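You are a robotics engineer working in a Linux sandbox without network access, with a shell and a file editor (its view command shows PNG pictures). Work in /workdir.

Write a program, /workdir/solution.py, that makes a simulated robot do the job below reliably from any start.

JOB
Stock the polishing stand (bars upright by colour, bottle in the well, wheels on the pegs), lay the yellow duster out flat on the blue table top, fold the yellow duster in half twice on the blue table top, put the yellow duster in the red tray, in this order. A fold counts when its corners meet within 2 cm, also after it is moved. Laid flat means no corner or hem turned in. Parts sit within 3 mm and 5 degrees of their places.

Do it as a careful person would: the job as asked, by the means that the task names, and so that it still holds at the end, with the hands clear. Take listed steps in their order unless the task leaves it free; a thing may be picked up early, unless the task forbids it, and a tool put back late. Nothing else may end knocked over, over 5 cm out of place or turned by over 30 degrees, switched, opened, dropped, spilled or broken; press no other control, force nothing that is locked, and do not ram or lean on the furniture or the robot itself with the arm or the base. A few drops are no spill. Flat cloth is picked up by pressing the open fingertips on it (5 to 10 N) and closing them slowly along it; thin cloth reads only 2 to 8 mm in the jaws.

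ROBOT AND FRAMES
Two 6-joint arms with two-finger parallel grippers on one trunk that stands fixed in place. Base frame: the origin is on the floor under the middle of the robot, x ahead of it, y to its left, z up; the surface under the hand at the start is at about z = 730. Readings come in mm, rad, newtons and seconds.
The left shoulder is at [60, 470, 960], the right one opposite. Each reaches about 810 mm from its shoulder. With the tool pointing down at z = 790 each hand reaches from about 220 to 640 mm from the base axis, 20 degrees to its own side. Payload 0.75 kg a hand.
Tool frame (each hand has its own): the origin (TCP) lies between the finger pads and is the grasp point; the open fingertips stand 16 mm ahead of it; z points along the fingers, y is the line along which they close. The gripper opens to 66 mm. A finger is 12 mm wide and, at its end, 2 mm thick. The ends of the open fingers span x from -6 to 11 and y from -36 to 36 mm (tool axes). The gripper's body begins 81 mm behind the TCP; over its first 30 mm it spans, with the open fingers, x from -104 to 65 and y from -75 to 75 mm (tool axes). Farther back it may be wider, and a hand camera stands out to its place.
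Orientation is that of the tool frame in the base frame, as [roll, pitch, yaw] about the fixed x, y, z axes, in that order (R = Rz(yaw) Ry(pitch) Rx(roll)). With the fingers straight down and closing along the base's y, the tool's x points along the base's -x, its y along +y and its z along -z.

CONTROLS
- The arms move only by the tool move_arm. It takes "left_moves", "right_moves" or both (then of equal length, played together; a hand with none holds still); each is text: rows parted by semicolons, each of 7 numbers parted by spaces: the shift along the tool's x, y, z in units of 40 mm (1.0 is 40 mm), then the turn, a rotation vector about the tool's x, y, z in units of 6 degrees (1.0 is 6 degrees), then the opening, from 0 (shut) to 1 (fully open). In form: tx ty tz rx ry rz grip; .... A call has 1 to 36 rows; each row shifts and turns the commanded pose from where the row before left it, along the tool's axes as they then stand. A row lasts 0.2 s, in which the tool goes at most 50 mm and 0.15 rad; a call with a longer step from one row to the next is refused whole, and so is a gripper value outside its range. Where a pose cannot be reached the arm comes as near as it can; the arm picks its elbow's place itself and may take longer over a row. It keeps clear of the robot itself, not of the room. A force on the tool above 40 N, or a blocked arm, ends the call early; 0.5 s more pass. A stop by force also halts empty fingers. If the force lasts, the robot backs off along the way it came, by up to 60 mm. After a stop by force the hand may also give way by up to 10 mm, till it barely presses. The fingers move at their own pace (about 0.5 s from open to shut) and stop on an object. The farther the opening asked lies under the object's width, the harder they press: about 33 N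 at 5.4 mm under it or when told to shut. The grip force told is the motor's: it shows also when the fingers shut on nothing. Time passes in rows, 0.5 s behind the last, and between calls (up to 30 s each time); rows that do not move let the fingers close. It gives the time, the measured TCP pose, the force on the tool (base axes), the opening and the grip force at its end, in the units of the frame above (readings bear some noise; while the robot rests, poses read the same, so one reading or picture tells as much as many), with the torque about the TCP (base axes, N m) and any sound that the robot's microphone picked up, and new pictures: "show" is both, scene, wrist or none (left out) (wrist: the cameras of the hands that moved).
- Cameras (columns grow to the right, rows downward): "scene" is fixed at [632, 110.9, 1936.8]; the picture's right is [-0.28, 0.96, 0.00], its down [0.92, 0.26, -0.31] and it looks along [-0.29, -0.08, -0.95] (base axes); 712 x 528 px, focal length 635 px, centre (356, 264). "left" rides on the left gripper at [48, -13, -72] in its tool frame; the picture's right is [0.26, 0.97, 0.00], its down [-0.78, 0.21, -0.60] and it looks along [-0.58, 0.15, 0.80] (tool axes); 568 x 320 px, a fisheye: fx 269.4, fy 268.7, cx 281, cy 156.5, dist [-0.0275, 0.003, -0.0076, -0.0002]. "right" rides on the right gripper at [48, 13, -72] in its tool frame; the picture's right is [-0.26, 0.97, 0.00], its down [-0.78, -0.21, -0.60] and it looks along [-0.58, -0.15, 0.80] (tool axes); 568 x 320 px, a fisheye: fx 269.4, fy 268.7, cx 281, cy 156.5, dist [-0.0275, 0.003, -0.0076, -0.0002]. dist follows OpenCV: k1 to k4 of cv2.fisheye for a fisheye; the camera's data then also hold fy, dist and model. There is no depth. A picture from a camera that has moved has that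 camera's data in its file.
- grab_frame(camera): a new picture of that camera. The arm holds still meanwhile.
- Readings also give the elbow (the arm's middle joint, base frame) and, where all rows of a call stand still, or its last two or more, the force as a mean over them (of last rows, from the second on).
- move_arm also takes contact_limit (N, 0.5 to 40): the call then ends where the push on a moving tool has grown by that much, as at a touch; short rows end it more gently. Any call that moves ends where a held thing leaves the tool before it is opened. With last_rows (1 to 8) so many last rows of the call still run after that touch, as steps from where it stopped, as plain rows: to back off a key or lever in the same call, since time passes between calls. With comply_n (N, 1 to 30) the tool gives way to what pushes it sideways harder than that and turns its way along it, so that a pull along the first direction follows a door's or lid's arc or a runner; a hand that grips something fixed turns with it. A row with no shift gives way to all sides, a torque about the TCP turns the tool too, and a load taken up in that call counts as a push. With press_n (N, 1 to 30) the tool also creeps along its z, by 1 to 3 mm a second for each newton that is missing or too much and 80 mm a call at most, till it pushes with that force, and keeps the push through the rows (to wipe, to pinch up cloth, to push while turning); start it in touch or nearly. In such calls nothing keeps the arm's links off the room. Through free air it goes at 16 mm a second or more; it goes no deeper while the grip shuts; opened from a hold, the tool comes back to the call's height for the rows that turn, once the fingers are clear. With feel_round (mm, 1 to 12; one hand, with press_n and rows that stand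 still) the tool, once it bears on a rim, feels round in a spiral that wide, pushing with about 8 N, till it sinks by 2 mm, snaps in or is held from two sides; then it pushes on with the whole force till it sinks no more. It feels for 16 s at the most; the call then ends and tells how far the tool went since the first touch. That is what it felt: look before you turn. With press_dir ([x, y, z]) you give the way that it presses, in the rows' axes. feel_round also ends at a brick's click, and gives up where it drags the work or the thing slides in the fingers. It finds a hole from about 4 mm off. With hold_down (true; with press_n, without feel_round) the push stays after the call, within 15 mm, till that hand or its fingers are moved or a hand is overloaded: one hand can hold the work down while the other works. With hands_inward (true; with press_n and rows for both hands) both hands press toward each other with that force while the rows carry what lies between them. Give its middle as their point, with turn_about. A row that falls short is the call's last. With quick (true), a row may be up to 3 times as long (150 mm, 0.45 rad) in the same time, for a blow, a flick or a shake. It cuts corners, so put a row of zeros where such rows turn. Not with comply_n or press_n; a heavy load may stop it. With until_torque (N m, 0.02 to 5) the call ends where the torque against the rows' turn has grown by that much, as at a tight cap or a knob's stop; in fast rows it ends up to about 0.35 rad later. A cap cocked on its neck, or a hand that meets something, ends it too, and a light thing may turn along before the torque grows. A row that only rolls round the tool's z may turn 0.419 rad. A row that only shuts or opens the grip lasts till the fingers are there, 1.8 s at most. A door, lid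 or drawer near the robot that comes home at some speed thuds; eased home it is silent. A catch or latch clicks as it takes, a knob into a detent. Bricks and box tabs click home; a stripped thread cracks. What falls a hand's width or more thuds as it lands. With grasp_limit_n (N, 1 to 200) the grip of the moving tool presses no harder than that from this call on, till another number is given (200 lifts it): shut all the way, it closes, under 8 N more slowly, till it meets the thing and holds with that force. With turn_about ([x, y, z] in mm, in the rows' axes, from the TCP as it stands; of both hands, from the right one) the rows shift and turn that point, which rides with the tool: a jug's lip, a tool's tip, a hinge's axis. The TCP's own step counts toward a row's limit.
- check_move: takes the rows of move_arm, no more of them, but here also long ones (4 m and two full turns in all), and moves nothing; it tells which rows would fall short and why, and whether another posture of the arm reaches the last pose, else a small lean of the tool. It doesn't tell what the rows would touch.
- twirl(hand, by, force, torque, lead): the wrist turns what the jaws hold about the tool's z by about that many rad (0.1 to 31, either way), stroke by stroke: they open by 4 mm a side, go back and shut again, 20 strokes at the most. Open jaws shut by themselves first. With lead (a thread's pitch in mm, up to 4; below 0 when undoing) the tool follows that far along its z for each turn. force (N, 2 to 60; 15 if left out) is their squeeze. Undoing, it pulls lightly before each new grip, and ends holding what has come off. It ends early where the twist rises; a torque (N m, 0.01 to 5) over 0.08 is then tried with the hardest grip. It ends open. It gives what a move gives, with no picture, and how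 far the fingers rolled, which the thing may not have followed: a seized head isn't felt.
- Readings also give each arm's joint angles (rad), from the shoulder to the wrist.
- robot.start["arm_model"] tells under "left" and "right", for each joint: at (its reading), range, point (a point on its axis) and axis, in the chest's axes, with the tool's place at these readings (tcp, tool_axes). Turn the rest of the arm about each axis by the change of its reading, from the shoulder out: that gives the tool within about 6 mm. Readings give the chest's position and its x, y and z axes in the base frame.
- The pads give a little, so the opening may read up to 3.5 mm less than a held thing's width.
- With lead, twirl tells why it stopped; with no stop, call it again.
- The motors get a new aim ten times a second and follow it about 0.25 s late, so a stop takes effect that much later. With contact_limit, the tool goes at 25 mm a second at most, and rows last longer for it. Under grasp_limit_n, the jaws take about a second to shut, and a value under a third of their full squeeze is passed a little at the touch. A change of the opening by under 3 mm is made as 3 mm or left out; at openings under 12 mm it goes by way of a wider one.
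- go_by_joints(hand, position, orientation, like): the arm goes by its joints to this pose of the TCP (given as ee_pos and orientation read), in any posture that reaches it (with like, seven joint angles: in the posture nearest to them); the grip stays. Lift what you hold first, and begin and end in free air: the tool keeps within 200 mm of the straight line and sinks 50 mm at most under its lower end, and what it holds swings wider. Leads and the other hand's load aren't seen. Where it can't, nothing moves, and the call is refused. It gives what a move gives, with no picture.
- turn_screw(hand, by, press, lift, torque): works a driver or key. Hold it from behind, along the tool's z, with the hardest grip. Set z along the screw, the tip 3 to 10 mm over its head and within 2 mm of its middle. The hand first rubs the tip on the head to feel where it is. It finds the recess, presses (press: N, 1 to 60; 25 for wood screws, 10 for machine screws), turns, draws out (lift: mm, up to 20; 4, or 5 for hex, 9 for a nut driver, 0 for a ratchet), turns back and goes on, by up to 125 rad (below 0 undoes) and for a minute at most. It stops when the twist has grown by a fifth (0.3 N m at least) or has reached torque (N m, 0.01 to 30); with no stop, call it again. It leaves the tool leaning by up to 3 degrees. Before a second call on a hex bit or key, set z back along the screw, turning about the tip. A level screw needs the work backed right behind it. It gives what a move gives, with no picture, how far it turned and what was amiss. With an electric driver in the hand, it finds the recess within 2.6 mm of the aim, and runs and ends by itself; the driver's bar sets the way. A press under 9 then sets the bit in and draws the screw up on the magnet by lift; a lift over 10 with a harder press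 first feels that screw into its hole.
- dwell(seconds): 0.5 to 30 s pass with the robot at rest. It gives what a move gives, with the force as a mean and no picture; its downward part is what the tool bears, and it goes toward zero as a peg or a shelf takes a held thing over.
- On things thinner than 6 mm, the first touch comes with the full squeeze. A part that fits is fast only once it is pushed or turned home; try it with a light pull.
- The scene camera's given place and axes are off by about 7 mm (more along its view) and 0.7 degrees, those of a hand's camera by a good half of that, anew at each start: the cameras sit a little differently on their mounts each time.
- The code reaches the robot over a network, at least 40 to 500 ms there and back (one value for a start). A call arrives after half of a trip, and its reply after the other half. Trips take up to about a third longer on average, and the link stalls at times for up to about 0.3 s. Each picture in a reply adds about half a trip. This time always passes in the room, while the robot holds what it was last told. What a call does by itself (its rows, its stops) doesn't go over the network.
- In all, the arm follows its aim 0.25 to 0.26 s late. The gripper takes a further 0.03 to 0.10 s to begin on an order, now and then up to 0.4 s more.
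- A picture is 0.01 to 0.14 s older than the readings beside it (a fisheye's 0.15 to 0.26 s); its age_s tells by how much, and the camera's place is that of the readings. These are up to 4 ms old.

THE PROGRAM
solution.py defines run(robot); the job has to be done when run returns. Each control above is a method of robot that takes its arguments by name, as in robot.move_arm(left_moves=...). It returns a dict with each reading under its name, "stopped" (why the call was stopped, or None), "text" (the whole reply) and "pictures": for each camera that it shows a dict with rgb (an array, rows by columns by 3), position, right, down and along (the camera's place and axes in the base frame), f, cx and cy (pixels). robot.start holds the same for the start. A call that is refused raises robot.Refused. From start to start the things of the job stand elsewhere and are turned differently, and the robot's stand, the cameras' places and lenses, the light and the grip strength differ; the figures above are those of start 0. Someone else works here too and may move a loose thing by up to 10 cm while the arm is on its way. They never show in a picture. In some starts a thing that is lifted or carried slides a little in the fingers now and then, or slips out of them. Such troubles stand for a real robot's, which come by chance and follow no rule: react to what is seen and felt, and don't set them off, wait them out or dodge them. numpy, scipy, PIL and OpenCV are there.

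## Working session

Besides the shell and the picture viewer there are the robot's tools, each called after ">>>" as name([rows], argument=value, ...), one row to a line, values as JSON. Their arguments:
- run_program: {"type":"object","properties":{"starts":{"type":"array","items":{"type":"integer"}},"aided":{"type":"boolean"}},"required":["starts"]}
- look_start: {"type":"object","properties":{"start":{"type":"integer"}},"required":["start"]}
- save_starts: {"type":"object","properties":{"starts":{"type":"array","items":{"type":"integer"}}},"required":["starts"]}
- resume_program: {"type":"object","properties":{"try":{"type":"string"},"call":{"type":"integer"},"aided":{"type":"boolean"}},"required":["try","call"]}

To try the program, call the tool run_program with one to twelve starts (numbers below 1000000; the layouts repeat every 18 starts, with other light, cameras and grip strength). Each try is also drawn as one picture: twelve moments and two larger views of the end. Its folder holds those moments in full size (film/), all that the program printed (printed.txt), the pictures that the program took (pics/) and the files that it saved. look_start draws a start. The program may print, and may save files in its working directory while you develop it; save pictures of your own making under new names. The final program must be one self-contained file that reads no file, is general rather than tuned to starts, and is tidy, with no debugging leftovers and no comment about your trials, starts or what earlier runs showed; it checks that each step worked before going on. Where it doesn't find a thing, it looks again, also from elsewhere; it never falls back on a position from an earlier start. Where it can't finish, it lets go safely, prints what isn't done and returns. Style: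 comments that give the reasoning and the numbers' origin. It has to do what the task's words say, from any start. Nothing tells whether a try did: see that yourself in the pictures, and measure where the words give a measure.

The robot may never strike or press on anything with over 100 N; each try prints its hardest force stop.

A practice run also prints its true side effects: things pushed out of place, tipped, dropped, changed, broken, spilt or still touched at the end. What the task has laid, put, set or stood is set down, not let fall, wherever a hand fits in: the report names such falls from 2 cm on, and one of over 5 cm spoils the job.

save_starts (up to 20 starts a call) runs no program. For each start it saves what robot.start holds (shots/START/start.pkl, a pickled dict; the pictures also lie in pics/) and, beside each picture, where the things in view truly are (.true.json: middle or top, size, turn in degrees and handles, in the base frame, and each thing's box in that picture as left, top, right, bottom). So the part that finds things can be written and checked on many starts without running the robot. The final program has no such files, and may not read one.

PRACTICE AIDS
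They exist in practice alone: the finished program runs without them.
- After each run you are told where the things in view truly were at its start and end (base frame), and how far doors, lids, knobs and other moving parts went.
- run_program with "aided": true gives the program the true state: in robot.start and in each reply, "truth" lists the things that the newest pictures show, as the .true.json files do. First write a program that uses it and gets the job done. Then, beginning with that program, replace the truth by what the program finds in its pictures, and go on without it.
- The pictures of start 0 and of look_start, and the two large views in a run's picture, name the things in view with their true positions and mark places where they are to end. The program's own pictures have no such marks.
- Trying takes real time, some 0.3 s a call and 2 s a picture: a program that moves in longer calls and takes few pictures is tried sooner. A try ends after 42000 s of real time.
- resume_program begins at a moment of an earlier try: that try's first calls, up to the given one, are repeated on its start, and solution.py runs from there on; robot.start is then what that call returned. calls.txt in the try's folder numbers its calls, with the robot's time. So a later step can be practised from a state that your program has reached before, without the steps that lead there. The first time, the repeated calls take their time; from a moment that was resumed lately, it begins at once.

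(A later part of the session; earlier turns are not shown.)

```bash
cd /workdir && wc -l src/* && cat src/80_fold.py
```

```text
   104 src/00_head.py
   237 src/10_arm.py
   219 src/20_vision.py
   313 src/30_world.py
   218 src/40_parts.py
    78 src/45_room.py
   365 src/50_stock.py
   219 src/55_cloth.py
   268 src/60_hands.py
   362 src/70_duster.py
   294 src/80_fold.py
    50 src/90_job.py
  2727 total
# ---------------------------------------------------------------- folding, and the tray
#
# A pinch on the table gets only the top layer. So the doubled duster is laid with its left end on the tray's rim,
# where a finger can get under it, and the second fold leaves a bulge that serves the same purpose.

HALF = SIDE / 2
SPINE_SPAN = 46.0                       # a pinch this wide bends the duster sharply where the first fold is to be
STRIP_HALF = HALF / 2 - 4               # from the doubled duster's open edge to its middle line; the fold's bend takes the rest
OVERHANG = 24.0                         # with less the end slides off the rim, with more it sags into the tray
RAMP_LOSS = 2.0                         # what the ramp up to the rim takes of the length, less the hems' roundness
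CREST = 28.0                            # the second fold's bulge is highest so far inside its outline
# Height and slant in degrees of the finger that is to get under that bulge: just clear of the table, then scraping on it.
SCOOPS = [(3.0, 42), (1.0, 42), (-1.0, 32)]
GAPE = 40.0


def double_lay(run):
    """How far before their end, and how high, the fingertips go as they lay the doubled duster. The hems touch down
    on a shallow ramp, so that the table sweeps curled corners open; the longer the `run`, the surer."""
    return [(run, HALF + 14), (run, HALF - 7), (0.45 * run, 90), (28, 45), (3, 23), (0, 20)]


def gliding(arm, stations, speed):
    """A path from where a hand stands through stations. Each has a point for the fingertips and, in degrees,
    the heading, the lean, and how far the fingers trail behind as the hand goes to its left."""
    heading, pitch, back = Rotation.from_matrix(arm.pose.R @ DOWN).as_euler("ZXY", degrees=True)
    rows = paced([(*tips(arm), heading, -back, -pitch), *((*point, *angles) for point, *angles in stations)], speed)
    return [tips_at(row[:3], *row[3:] * (DEG, DEG, -DEG)) for row in rows[1:]]


def levelled(pose, point):
    """A hand that leans as at this pose, but with its jaws level and its fingertips at a point."""
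    heading, _, back = Rotation.from_matrix(pose.R @ DOWN).as_euler("ZXY")
    return tips_at(point, heading, -back)


def tilted(arm, point):
    """A hand as it stands, but with its fingertips at a point, and tilted outward as far as it takes to reach that."""
    axis = -rot_z(bearing(arm, point))[:, 1]
    poses = [Pose(point - R @ PINCH, R) for R in (rot(tilt * DEG * axis) @ arm.pose.R for tilt in range(0, 25, 2))]
    return max(poses, key=lambda pose: min(arm.room(pose), 0.03))


def gaping(shut, width, way=UP):
    """The pose at which only the finger on the side `way` has moved to open the jaws to a width."""
    return shut.moved(width / 2 * shut.R[:, 1] * np.sign(shut.R[:, 1] @ way))


K = dict(spy=False)  # dbg


class Folder(Spreader):
    open_side = 1                       # 1 if the folded duster's hems face away from the robot, else -1

    def rim_before(self, point):
        """The nearest point of the outer edge of the tray's rim along the lane."""
        return self.tray((self.tray.inv()(at(point, 0))[0], -TRAY_HALF, 0))[:2]

    def gazing(self, arm, eye, target, rightward):
        """The pose whose camera is at `eye`, has the picture's right toward `rightward`, and sees `target`
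        half way between the fingertips and the picture's top."""
        sight = unit(target - eye)
        right = unit(rightward - rightward @ sight * sight)
        return Pose(eye, np.c_[right, np.cross(sight, right), sight] @ rot((-21 * DEG, 0, 0))) * self.mount(arm).inv()

    def corner_heights(self, cloth, side):
        """How high the right and the left corner of the far (`side` 1) or the near (-1) hem stand. Between two
        pictures from places side by side, an edge shifts the more, the higher it is."""
        arm, ahead, base, height = self.left, cloth.frame()[1], 180.0, 220.0
        corners, left = cloth.quad(), np.r_[left_of(ahead), 0]
        corners = sorted(corners[np.argsort(side * corners @ ahead)[2:]], key=lambda corner: corner @ left[:2])
        target = at(np.mean(corners, 0) - 20 * side * ahead, 0)
        pose, seen = self.gazing(arm, at(target[:2] - (40 + 80 * side) * ahead, height), target, -left), []
        for way in (-1, 1):
            self.fly(arm, pose.moved(way * base / 2 * left), opening=FULL_OPEN)
            seen.append(cloth_in(self.look(arm), 0))
        note("HEM VIEWS", side, [each.view.number for each in seen if each], np.round(corners, 1).tolist())
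        if not all(seen):
            return np.zeros(2)
        shifts = np.array([norm(afar.outline[afar.free & (norm(afar.outline - corner) < 60)][:, None] - above.outline).min(1).max(initial=0)
                           for corner, (above, afar) in zip(corners, (seen, seen[::-1]))])
        return height * shifts / (base + shifts)

    def spine_place(self, side):
        """Where the first fold has to lie if the hems are to end up beyond it (`side` 1) or before it (-1)."""
        x = max(PLATFORM_X + 140, self.tray.p[0] - TRAY_HALF + 5) + (HALF - 14) * (side < 0)
        return np.array([x, self.rim_before((x + 60 * side, 0))[1] + OVERHANG + RAMP_LOSS - HALF])

    def choose_side(self, cloth):
        """Decide which half is to come on top. A creased corner that stands up does little harm there, but underneath
        it is tucked in, the left one most easily."""
        self.open_side = 1
        if self.right_reach(self.spine_place(-1) - (HALF - 13) * Y) < 700:
            near, far = (self.corner_heights(cloth, side) for side in (-1, 1))
            near, far = true_heights(self, near, far)  # dbg
            self.open_side = 1 if norm(near * (0.8, 1)) < norm(far * (0.8, 1)) else -1

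    def fold_first(self, cloth):
        """Lift the duster by its middle line, so that the halves hang down evenly and no corner is bent in the jaws.
        Then draw it onto the table with the hems trailing."""
        self.choose_side(cloth)
        side, ahead, corners = self.open_side, cloth.frame()[1], cloth.quad()
        right, left = (corners[np.argsort(way * corners @ left_of(ahead))[:2]].mean(0) for way in (1, -1))
        # The second fold's bend takes more of the outer layer, so the top one is set a little to the right.
        across = unit(left - right - 3 * side * ahead)
        # The first fold's bend takes 9 mm more of the half that comes to lie underneath.
        centre, width = cloth.chord((left + right) / 2 + 4.5 * side * ahead, across, 24)
        pair = self.best_pair(*(self.pinch_options(arm, centre + (way * (width / 2 - 13) + 2) * across, across, (0,), SPINE_SPAN)
                                for arm, way in zip(self.arms, (1, -1))))
        if not pair:
            self.slide(cloth, -angle_of(ahead), self.bed - (5, 8))
            raise Lost
        # The slack that the duster lay with is drawn out, so that the fold runs straight between the hands.
        apart = self.pinch_both(*pair[1:], SPINE_SPAN, together=True) + np.clip(0.7 * (SIDE - width), 0, 6)
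        goals = {arm: arm.pose.raised(TABLE_Z + 32 - tips(arm)[2]) for arm in self.arms}
        for _ in range(2):              # the aims have crept under the table top, so the first call falls short
            self.bear({arm: line(arm.pose, goal, 10) for arm, goal in goals.items()})
        end, here, behind = self.spine_place(side), (tips(self.left) + tips(self.right)) / 2, side * X
        run = min(230.0, self.farthest - 70 - end[0] if side > 0 else end[0] - self.bed[0] + HALF + 15)
        while run > 155 and self.right_reach(end + run * behind - apart / 2 * Y) > 740:     # farther out the hand has to lean too much
            run -= 5
        note("run", run, "side", side)
        points = [at(here, 70), at(here, HALF + 26), *(at(end + step * behind, height + TRAY_RIM / 2) for step, height in double_lay(run))]
        self.carry_both(points[:4], apart, 15, slope=TRAY_RIM / apart)
        self.carry_both(points[4:], apart, 22, slope=TRAY_RIM / apart)
        # The rear fingers stay while the jaws open, and then stroke down what stood in them.
        widths, onward = (13.0, 32.0, 50.0), np.r_[-behind, 0]
        self.play({arm: [tilted(arm, tips(arm) + width / 2 * onward) for width in widths] for arm in self.arms}, dict.fromkeys(self.arms, widths))
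        self.play({arm: through([arm.pose, *(self.stroking(arm, at(tips(arm) + 28 * onward, floor + height)) for height in (12, 70))], 10)
                   for arm, floor in zip(self.arms, (TRAY_RIM, 0))})

    def stroking(self, arm, point):
        """The pose of a hand, 50 mm open about a point, at which the finger nearer to the hems is as high as that."""
        if self.open_side > 0:
            return levelled(arm.pose, point)
        pose = tilted(arm, point)       # so far out a hand can't be level, but that finger is the lower one
        return pose.raised(25 * abs(pose.R[2, 1]))

    def strip_ends(self, cloth):
        """The point at which the strip's middle line crosses the rim, and its right end. Both are taken from the
        open edge, on which the corners lie."""
        middle, ahead, _ = cloth.frame()
        left, out = left_of(ahead), self.open_side * ahead
        on_rim = middle + (self.rim_before(middle) - middle) @ left * left
        crossing = cloth_in(cloth.view, TRAY_RIM + 2).edge(on_rim - 14 * left, out, 8) + 14 * left - STRIP_HALF * out
        return crossing, cloth.edge(cloth.edge(middle - (HALF - 26) * left, out, 15) - STRIP_HALF * out, -left, 40)

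    def overhang(self, cloth):
        return SIDE - RAMP_LOSS - norm(np.subtract(*self.strip_ends(cloth)))

    def drift(self, end, way):
        """How far the strip's end, last seen at `end`, has since been drawn along `way`; nil if a hand hides it."""
        cloth = cloth_in(self.look(), 2 * LAYER)
        offsets = cloth.outline[cloth.free] - end if cloth else np.zeros((0, 2))
        shifts = offsets[(np.abs(cross(offsets, way)) < 40) & (np.abs(offsets @ way) < 20)] @ way
        note("drift", len(shifts), float(np.median(shifts)) if len(shifts) else 0, np.round(np.array(true(self, "yellow duster")[0]["own_corners"])[self.order] - (0, 0, 730)).astype(int).tolist() if true(self, "yellow duster") else "")
        return (np.median(shifts) if len(shifts) > 25 else 0.0) * way

    def fold_second(self, cloth):
        """Take both layers flat between the fingers where they overhang the rim, and lay that end on the other."""
        arm, (crossing, right) = self.left, self.strip_ends(cloth)
        ahead = cloth.frame()[1]
        left, heading, low = left_of(ahead), angle_of(ahead), TRAY_FLOOR + 2.5

        def hand(inside, height, width):
            return gaping(tips_at(at(crossing + inside * left, height), heading, 0, -45 * DEG), max(width, 6))

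        note("overhang", self.overhang(cloth), "skew", (crossing - right) @ ahead)
        self.fly(arm, hand(45, 80, GAPE), opening=GAPE)
        self.go(arm, hand(45, 9, GAPE), hand(34, low, GAPE), hand(15, low, GAPE), speed=12)
        widths = closing(GAPE, 7)
        self.play({arm: [hand(11, np.interp(width, (13, GAPE), (TRAY_RIM + 3, low)), width) for width in widths]}, {arm: widths})
        self.check_hold(arm)
        if arm.width < 2.1:             # two layers read more, so one has stayed behind: draw the end to its place
            note("ONE LAYER", arm.width)
            self.go(arm, arm.pose.moved(np.r_[np.clip(2 * (OVERHANG + 3 - self.overhang(cloth)), -6, 10) * left, 3]), speed=5)
            raise Lost
        # The end may sag, so the length of the duster tells better than the picture how deep the grip is.
        held, right = tips(arm)[:2], right + self.drift(right, left)
        depth, skew = SIDE - RAMP_LOSS - (held - right) @ left, (crossing - right) @ ahead
        hinge = right + (held - crossing) @ ahead * ahead + HALF * left
        # The arc is 2 mm slack, lest it drag the lower half, and ends 1 mm far, since the end creeps back as it is let go.
        radius, goal = HALF - depth - 2, at(hinge - (HALF - depth + 1) * left, 20)
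        # The fingers turn with the end as far as the arm's reach allows, lest they crease it.
        last = max(pitch for pitch in range(-30, 41, 2) if pitch == -30 or arm.room(tips_at(goal - (0, 25, 0), heading, 0, pitch * DEG)) > 0.02)
        note("grip", arm.width, "depth", depth, "last", last)
        stations = [(at(hinge + radius * np.cos(angle * DEG) * left + skew * max(0.0, 1 - angle / 70) * ahead,
                        radius * np.sin(angle * DEG) + LAYER * (1 + angle / 90)), heading / DEG, 0, np.interp(angle, (40, 90, 130), (45, 0, -last)))
                    for angle in (25, 45, 70, 90, 115, 140, 160)]
        stations.append((goal, heading / DEG, 0, -last))
        self.bear({arm: gliding(arm, stations[:4], 14)})
        drift = np.r_[self.drift(right, left), 0]
        self.bear({arm: gliding(arm, [(point + drift, *angles) for point, *angles in stations[4:]], 14)})
        note("laid", arm.width, tips(arm) - goal)
        # The finger under the end is drawn out, and the other one strokes the end down.
        out, height = np.r_[-left, 0], tips(arm)[2]
        opened = [gaping(arm.pose, width, -out) for width in (13, 20)]
        self.play({arm: opened}, {arm: (13, 20)})
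        self.go(arm, opened[-1].moved(24 * out + (TABLE_Z + 15 - height) * UP), opened[-1].moved(28 * out + 50 * UP), speed=10)

    def scoop(self, fold, ahead, height, pitch):
        """Shut the slanting jaws on a fold. The lower fingertip slides in under it at this height, and the upper one
        comes straight down on its crest; any other way it would pull the top layer along."""
        arm, out, widths = self.left, np.r_[left_of(ahead), 0], np.r_[GAPE + 4, closing(GAPE + 4, 4)]
        path = [gaping(tips_at(at(fold, height) + (gap * np.cos(pitch) - CREST) * out, angle_of(ahead), -8 * DEG, -pitch), gap)
                for gap in widths.clip(13)]
        note("scoop", height, min(map(arm.room, path)), self.obstacles().clearance(path[0](hand_points(44))), self.obstacles().clearance(path[-1](hand_points(6))))
        self.fly(arm, path[0].raised(60), opening=widths[0])
        self.go(arm, path[0].raised(4), speed=15)
        self.settle({arm: path[0]})
        if K["spy"]: wpeek(self, "before")  # dbg
        self.play({arm: path[1:]}, {arm: widths[1:]})
        if K["spy"]: wpeek(self, "held")  # dbg

    def into_tray(self, cloth):
        """Take the packet by its second fold, which bulges so that a slanting finger slides under it, and draw it
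        over the rim into the tray. Hung up, its layers would shift on each other."""
        arm, (middle, ahead, _) = self.left, cloth.frame()
        for height, pitch in SCOOPS:
            self.scoop(cloth.edge(middle, left_of(ahead), 15), ahead, height, pitch * DEG)
            if holding(arm):
                break
            self.let_go(arm)
        self.check_hold(arm)
        way, heading = self.tray.R[:2, 1], self.tray.yaw / DEG
        end = self.tray.p[:2] + (HALF / 2 - 8) * way
        stations = [(at(tips(arm)[:2] + 12 * way, 40), angle_of(ahead) / DEG, -8, pitch)]
        stations += [(at(end - step * way, height), heading, -8, trail)
                     for step, height, trail in ((170, 70, 30), (70, 70, 28), (15, 36, 28), (0, 15, 25))]
        if K["spy"]: self.bear({arm: gliding(arm, stations[:2], 14)}); wpeek(self, "lifted"); stations = stations[2:]  # dbg
        self.bear({arm: gliding(arm, stations, 14)})
        if K["spy"]: wpeek(self, "laid")  # dbg
        self.let_go(arm)

    def unfold(self):
        """Pinch the top layer alone, and lay the duster out by that. Returns the letter of that move, if any.

        Hung from any other place, a duster that has been folded falls into the same folds again.
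        """
        cloth = self.duster()
        size = cloth.frame()[2]
        if size[0] > HALF + 45 or cloth.area < 0.8 * size.prod():
            return ""
        if cloth.middle[1] < self.lane[1]:
            turn = -np.pi / 2 * (self.open_side > 0)        # brings the corners to the near right
            if turn and size[1] > LONG_GRIP:                # the strip has to come off the rim first
                cloth = self.slid(cloth, 0.0, (self.bed[0], np.mean(self.lane)))
            size, self.open_side = size[::-1] if turn else size, -1
            cloth = self.slid(cloth, turn, (self.bed[0] - HALF + 45, max(self.lane[0] + 25, -size[1] / 2)) + size / 2)
            right, left = (max(cloth.rectangle(), key=lambda corner: corner @ (-1, way)) for way in (-1, 1))
            trim = 12 * unit(left - right)                  # the top layer may end short of the outline
            hem = Hem(right + trim, left - trim, -1, size[1] > LONG_GRIP)
            grip = self.hem_grip(cloth, hem, True, 10)
            if grip:
                self.lay_back(hem, grip)
                return "L" if hem.whole else "W"
        self.trail(cloth, sorted(cloth.corners(), key=lambda corner: corner.point @ (-self.open_side, 1)), 12)
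        return "T"

    def slid(self, cloth, turn, goal):
        """Set the folded duster straight, turn and shift it, and return its new outline."""
        self.slide(cloth, turn - angle_of(cloth.frame()[1]), np.array(goal))
        self.release()
        return self.duster()

    def is_flat(self, cloth):
        return cloth.flat(BLUNT + 4)

    def is_strip(self, cloth):
        return cloth.folded(SIDE) and abs(self.overhang(cloth) - OVERHANG) < 21

    def is_packet(self, cloth):
        return cloth.folded(HALF)

    def is_stowed(self, cloth):
        return self.is_packet(cloth) and np.abs((cloth.outline - self.tray.p[:2]) @ self.tray.R[:2, :2]).max() < TRAY_HALF

    def fold_and_stow(self, cloth):
        """Take the flat duster through both folds and into the tray. False if it has to be spread anew."""
        # Each step, the height at which the outline then lies, and the tests for the states before and after it.
        for step, height, unchanged, worked in ((self.fold_first, 2 * LAYER, self.is_flat, self.is_strip),
                                                (self.fold_second, 3 * LAYER, self.is_strip, self.is_packet),
                                                (self.into_tray, 3 * LAYER + TRAY_FLOOR, self.is_packet, self.is_stowed)):
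            for _ in range(4):
                with suppress(Failed):  # the picture tells what has come of it
                    step(cloth)
                self.release()
                cloth = self.duster(height)
                report(self, step.__name__, cloth, worked(cloth))  # dbg
                if worked(cloth) or not unchanged(cloth):
                    break
            if not worked(cloth):
                return False
        return True
```

```bash
cd /workdir && cat src/90_job.py && cat dev/main_f.py && cat build.py b.sh
```

```text
# ---------------------------------------------------------------- the job

class Worker(Folder):

    def survey(self):
        self.calibrate()
        if not any(self.find_tray(self.look()) for _ in range(3)):
            raise Failed("the tray was not found")

    def see_to_duster(self):
        """Spread, fold and stow the duster, anew if a fold comes out untidy."""
        begun = ""
        while not self.fold_and_stow(self.spread(begun)):
            print("The duster came out untidy, and is spread anew.")
            begun = ""
            with suppress(Failed):
                begun = self.unfold()
            note("UNFOLDED", begun)
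            self.release()

    def give_up(self):
        """Set down whatever the hands hold, and take them out of the way."""
        for arm in self.arms:
            if arm.opening == 0 and arm.width >= 16:        # a part; it ends 60 mm at most under the fingertips
                self.go(arm, arm.pose.raised(min(0.0, TABLE_Z + FLIGHT - tips(arm)[2])), speed=10)
                for _ in range(2):
                    self.press(arm, 4, FLIGHT / 2)
                self.hold_still({arm: FULL_OPEN}, 3)
                self.go(arm, hovering(arm.pose, FLIGHT), speed=10)
        self.release()

    def attempt(self, work, words):
        """Do a part of the job. If that fails, let go and say so."""
        try:
            work()
        except Failed as reason:
            print("Not done: %s (%s)." % (words, reason))
            with suppress(Failed):
                self.give_up()
            return False
        return True


def run(robot):
    worker = Worker(robot)
    if worker.attempt(worker.survey, "the whole job"):
        stocked = worker.attempt(worker.stock, "stocking the stand")
        worker.attempt(worker.see_to_duster, "folding the duster and putting it in the tray")
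        if stocked:                     # the duster has been swung about beside the stand, so that is checked once more
            worker.attempt(worker.stock, "stocking the stand")
LIMIT = 55 * 60
_next = Spreader.next_move
class Timeout(Exception): pass
def _limited(self, *a):
    if time.time() - _STATE['w0'] > LIMIT: raise Timeout
    return _next(self, *a)
Spreader.next_move = _limited
_run, _attempt = run, Worker.attempt
def _noted(self, work, words):
    ok = _attempt(self, work, words); note('DONE' if ok else 'UNDONE', words); checkpoint(self)
    return ok
Worker.attempt = _noted
def run(robot):
    try:
        _run(Spy(robot))
    except Exception:
        note(traceback.format_exc())
def true_corners(w): return np.array(true(w, 'yellow duster')[0]['own_corners']) - (0, 0, 730)
def true_heights(w, near, far):
    w.park(w.left)
    if not true(w, 'yellow duster'): w.look()
    a = true_corners(w); loc = a[:, :2] - a[:, :2].mean(0); z = np.array([a[np.argmax(loc @ s), 2] for s in ((-1, -1), (-1, 1), (1, -1), (1, 1))])
    note('HEIGHTS', near, far, 'true', z)
    return z[:2] + 2, z[2:]
def packet_views(w, cloth, tag):
    q = cloth.rectangle(); m = q.mean(0); c = q[np.argmax((q - m) @ (w.open_side, -1))]; out = unit(c - m); t = at(c - 15 * out, 5); cols = w.obstacles(); ns = []
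    for slant in (20, 42):
        best = None
        for a, dist, roll in itertools.product(w.arms, (150, 190, 230), np.arange(0, 360, 15) * DEG):
            p = w.gazing(a, t + dist * np.r_[np.sin(slant * DEG) * out, np.cos(slant * DEG)], t, rot_z(roll)[:, 0]); pts = p(hand_points(66))
            if a.room(p) > 0.05 and cols.clearance(pts) > 15 and pts[:, 2].min() > TABLE_Z + 35 and abs(wrap(heading_of(p) - bearing(a, p.p))) < 150 * DEG:
                cost = dist / 100 + np.arccos(-p.R[2, 2])
                if not best or cost < best[0]: best = cost, a, p
        if best:
            _, a, p = best; w.park(w.other(a)); w.fly(a, p, opening=66); ns.append(w.look(a).number)
    note('PACKET', tag, ns, list(map(float, c.round(1))), list(map(float, out.round(3)))); w.park()
_report = report
def report(w, tag, cloth, ok=None):
    _report(w, tag, cloth, ok)
    if tag == 'fold_second' and cloth.frame()[2].max() < 175: packet_views(w, cloth, tag)
_fs = Folder.fold_and_stow
def _is_packet(w, cloth):
    a = np.array([t for t in pickle.load(open('v%03d.pkl' % cloth.view.number, 'rb'))['truth'] if t['name'] == 'yellow duster'][0]['own_corners'])
    return cloth.folded(HALF) and (norm(a[:, None] - a).max() < 22 and time.time() - _STATE['w0'] > 0.68 * LIMIT or cloth.middle[1] > w.lane[1])
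Folder.is_packet = _is_packet
import sys,glob,re
parts=sorted(glob.glob('/workdir/src/*.py'))
txt='\n\n'.join(open(p).read().strip('\n')+'\n' for p in parts)
open('/workdir/dev/lib.py','w').write(txt)
if len(sys.argv)>1:
    txt+='\n\n'+open('/workdir/dev/debug.py').read()+'\n\n'+open(sys.argv[1]).read()
else:
    txt='\n'.join(l for l in txt.split('\n') if not (l.endswith('# dbg') or re.match(r'\s*(note|cloth_truth|checkpoint|spy_corner)\(',l)))
    compile(txt,'solution','exec')
open('/workdir/solution.py','w').write(txt)
#!/bin/sh
cat dev/exp.py dev/folds.py dev/$1.py > /tmp/main.py && python3 build.py /tmp/main.py
```

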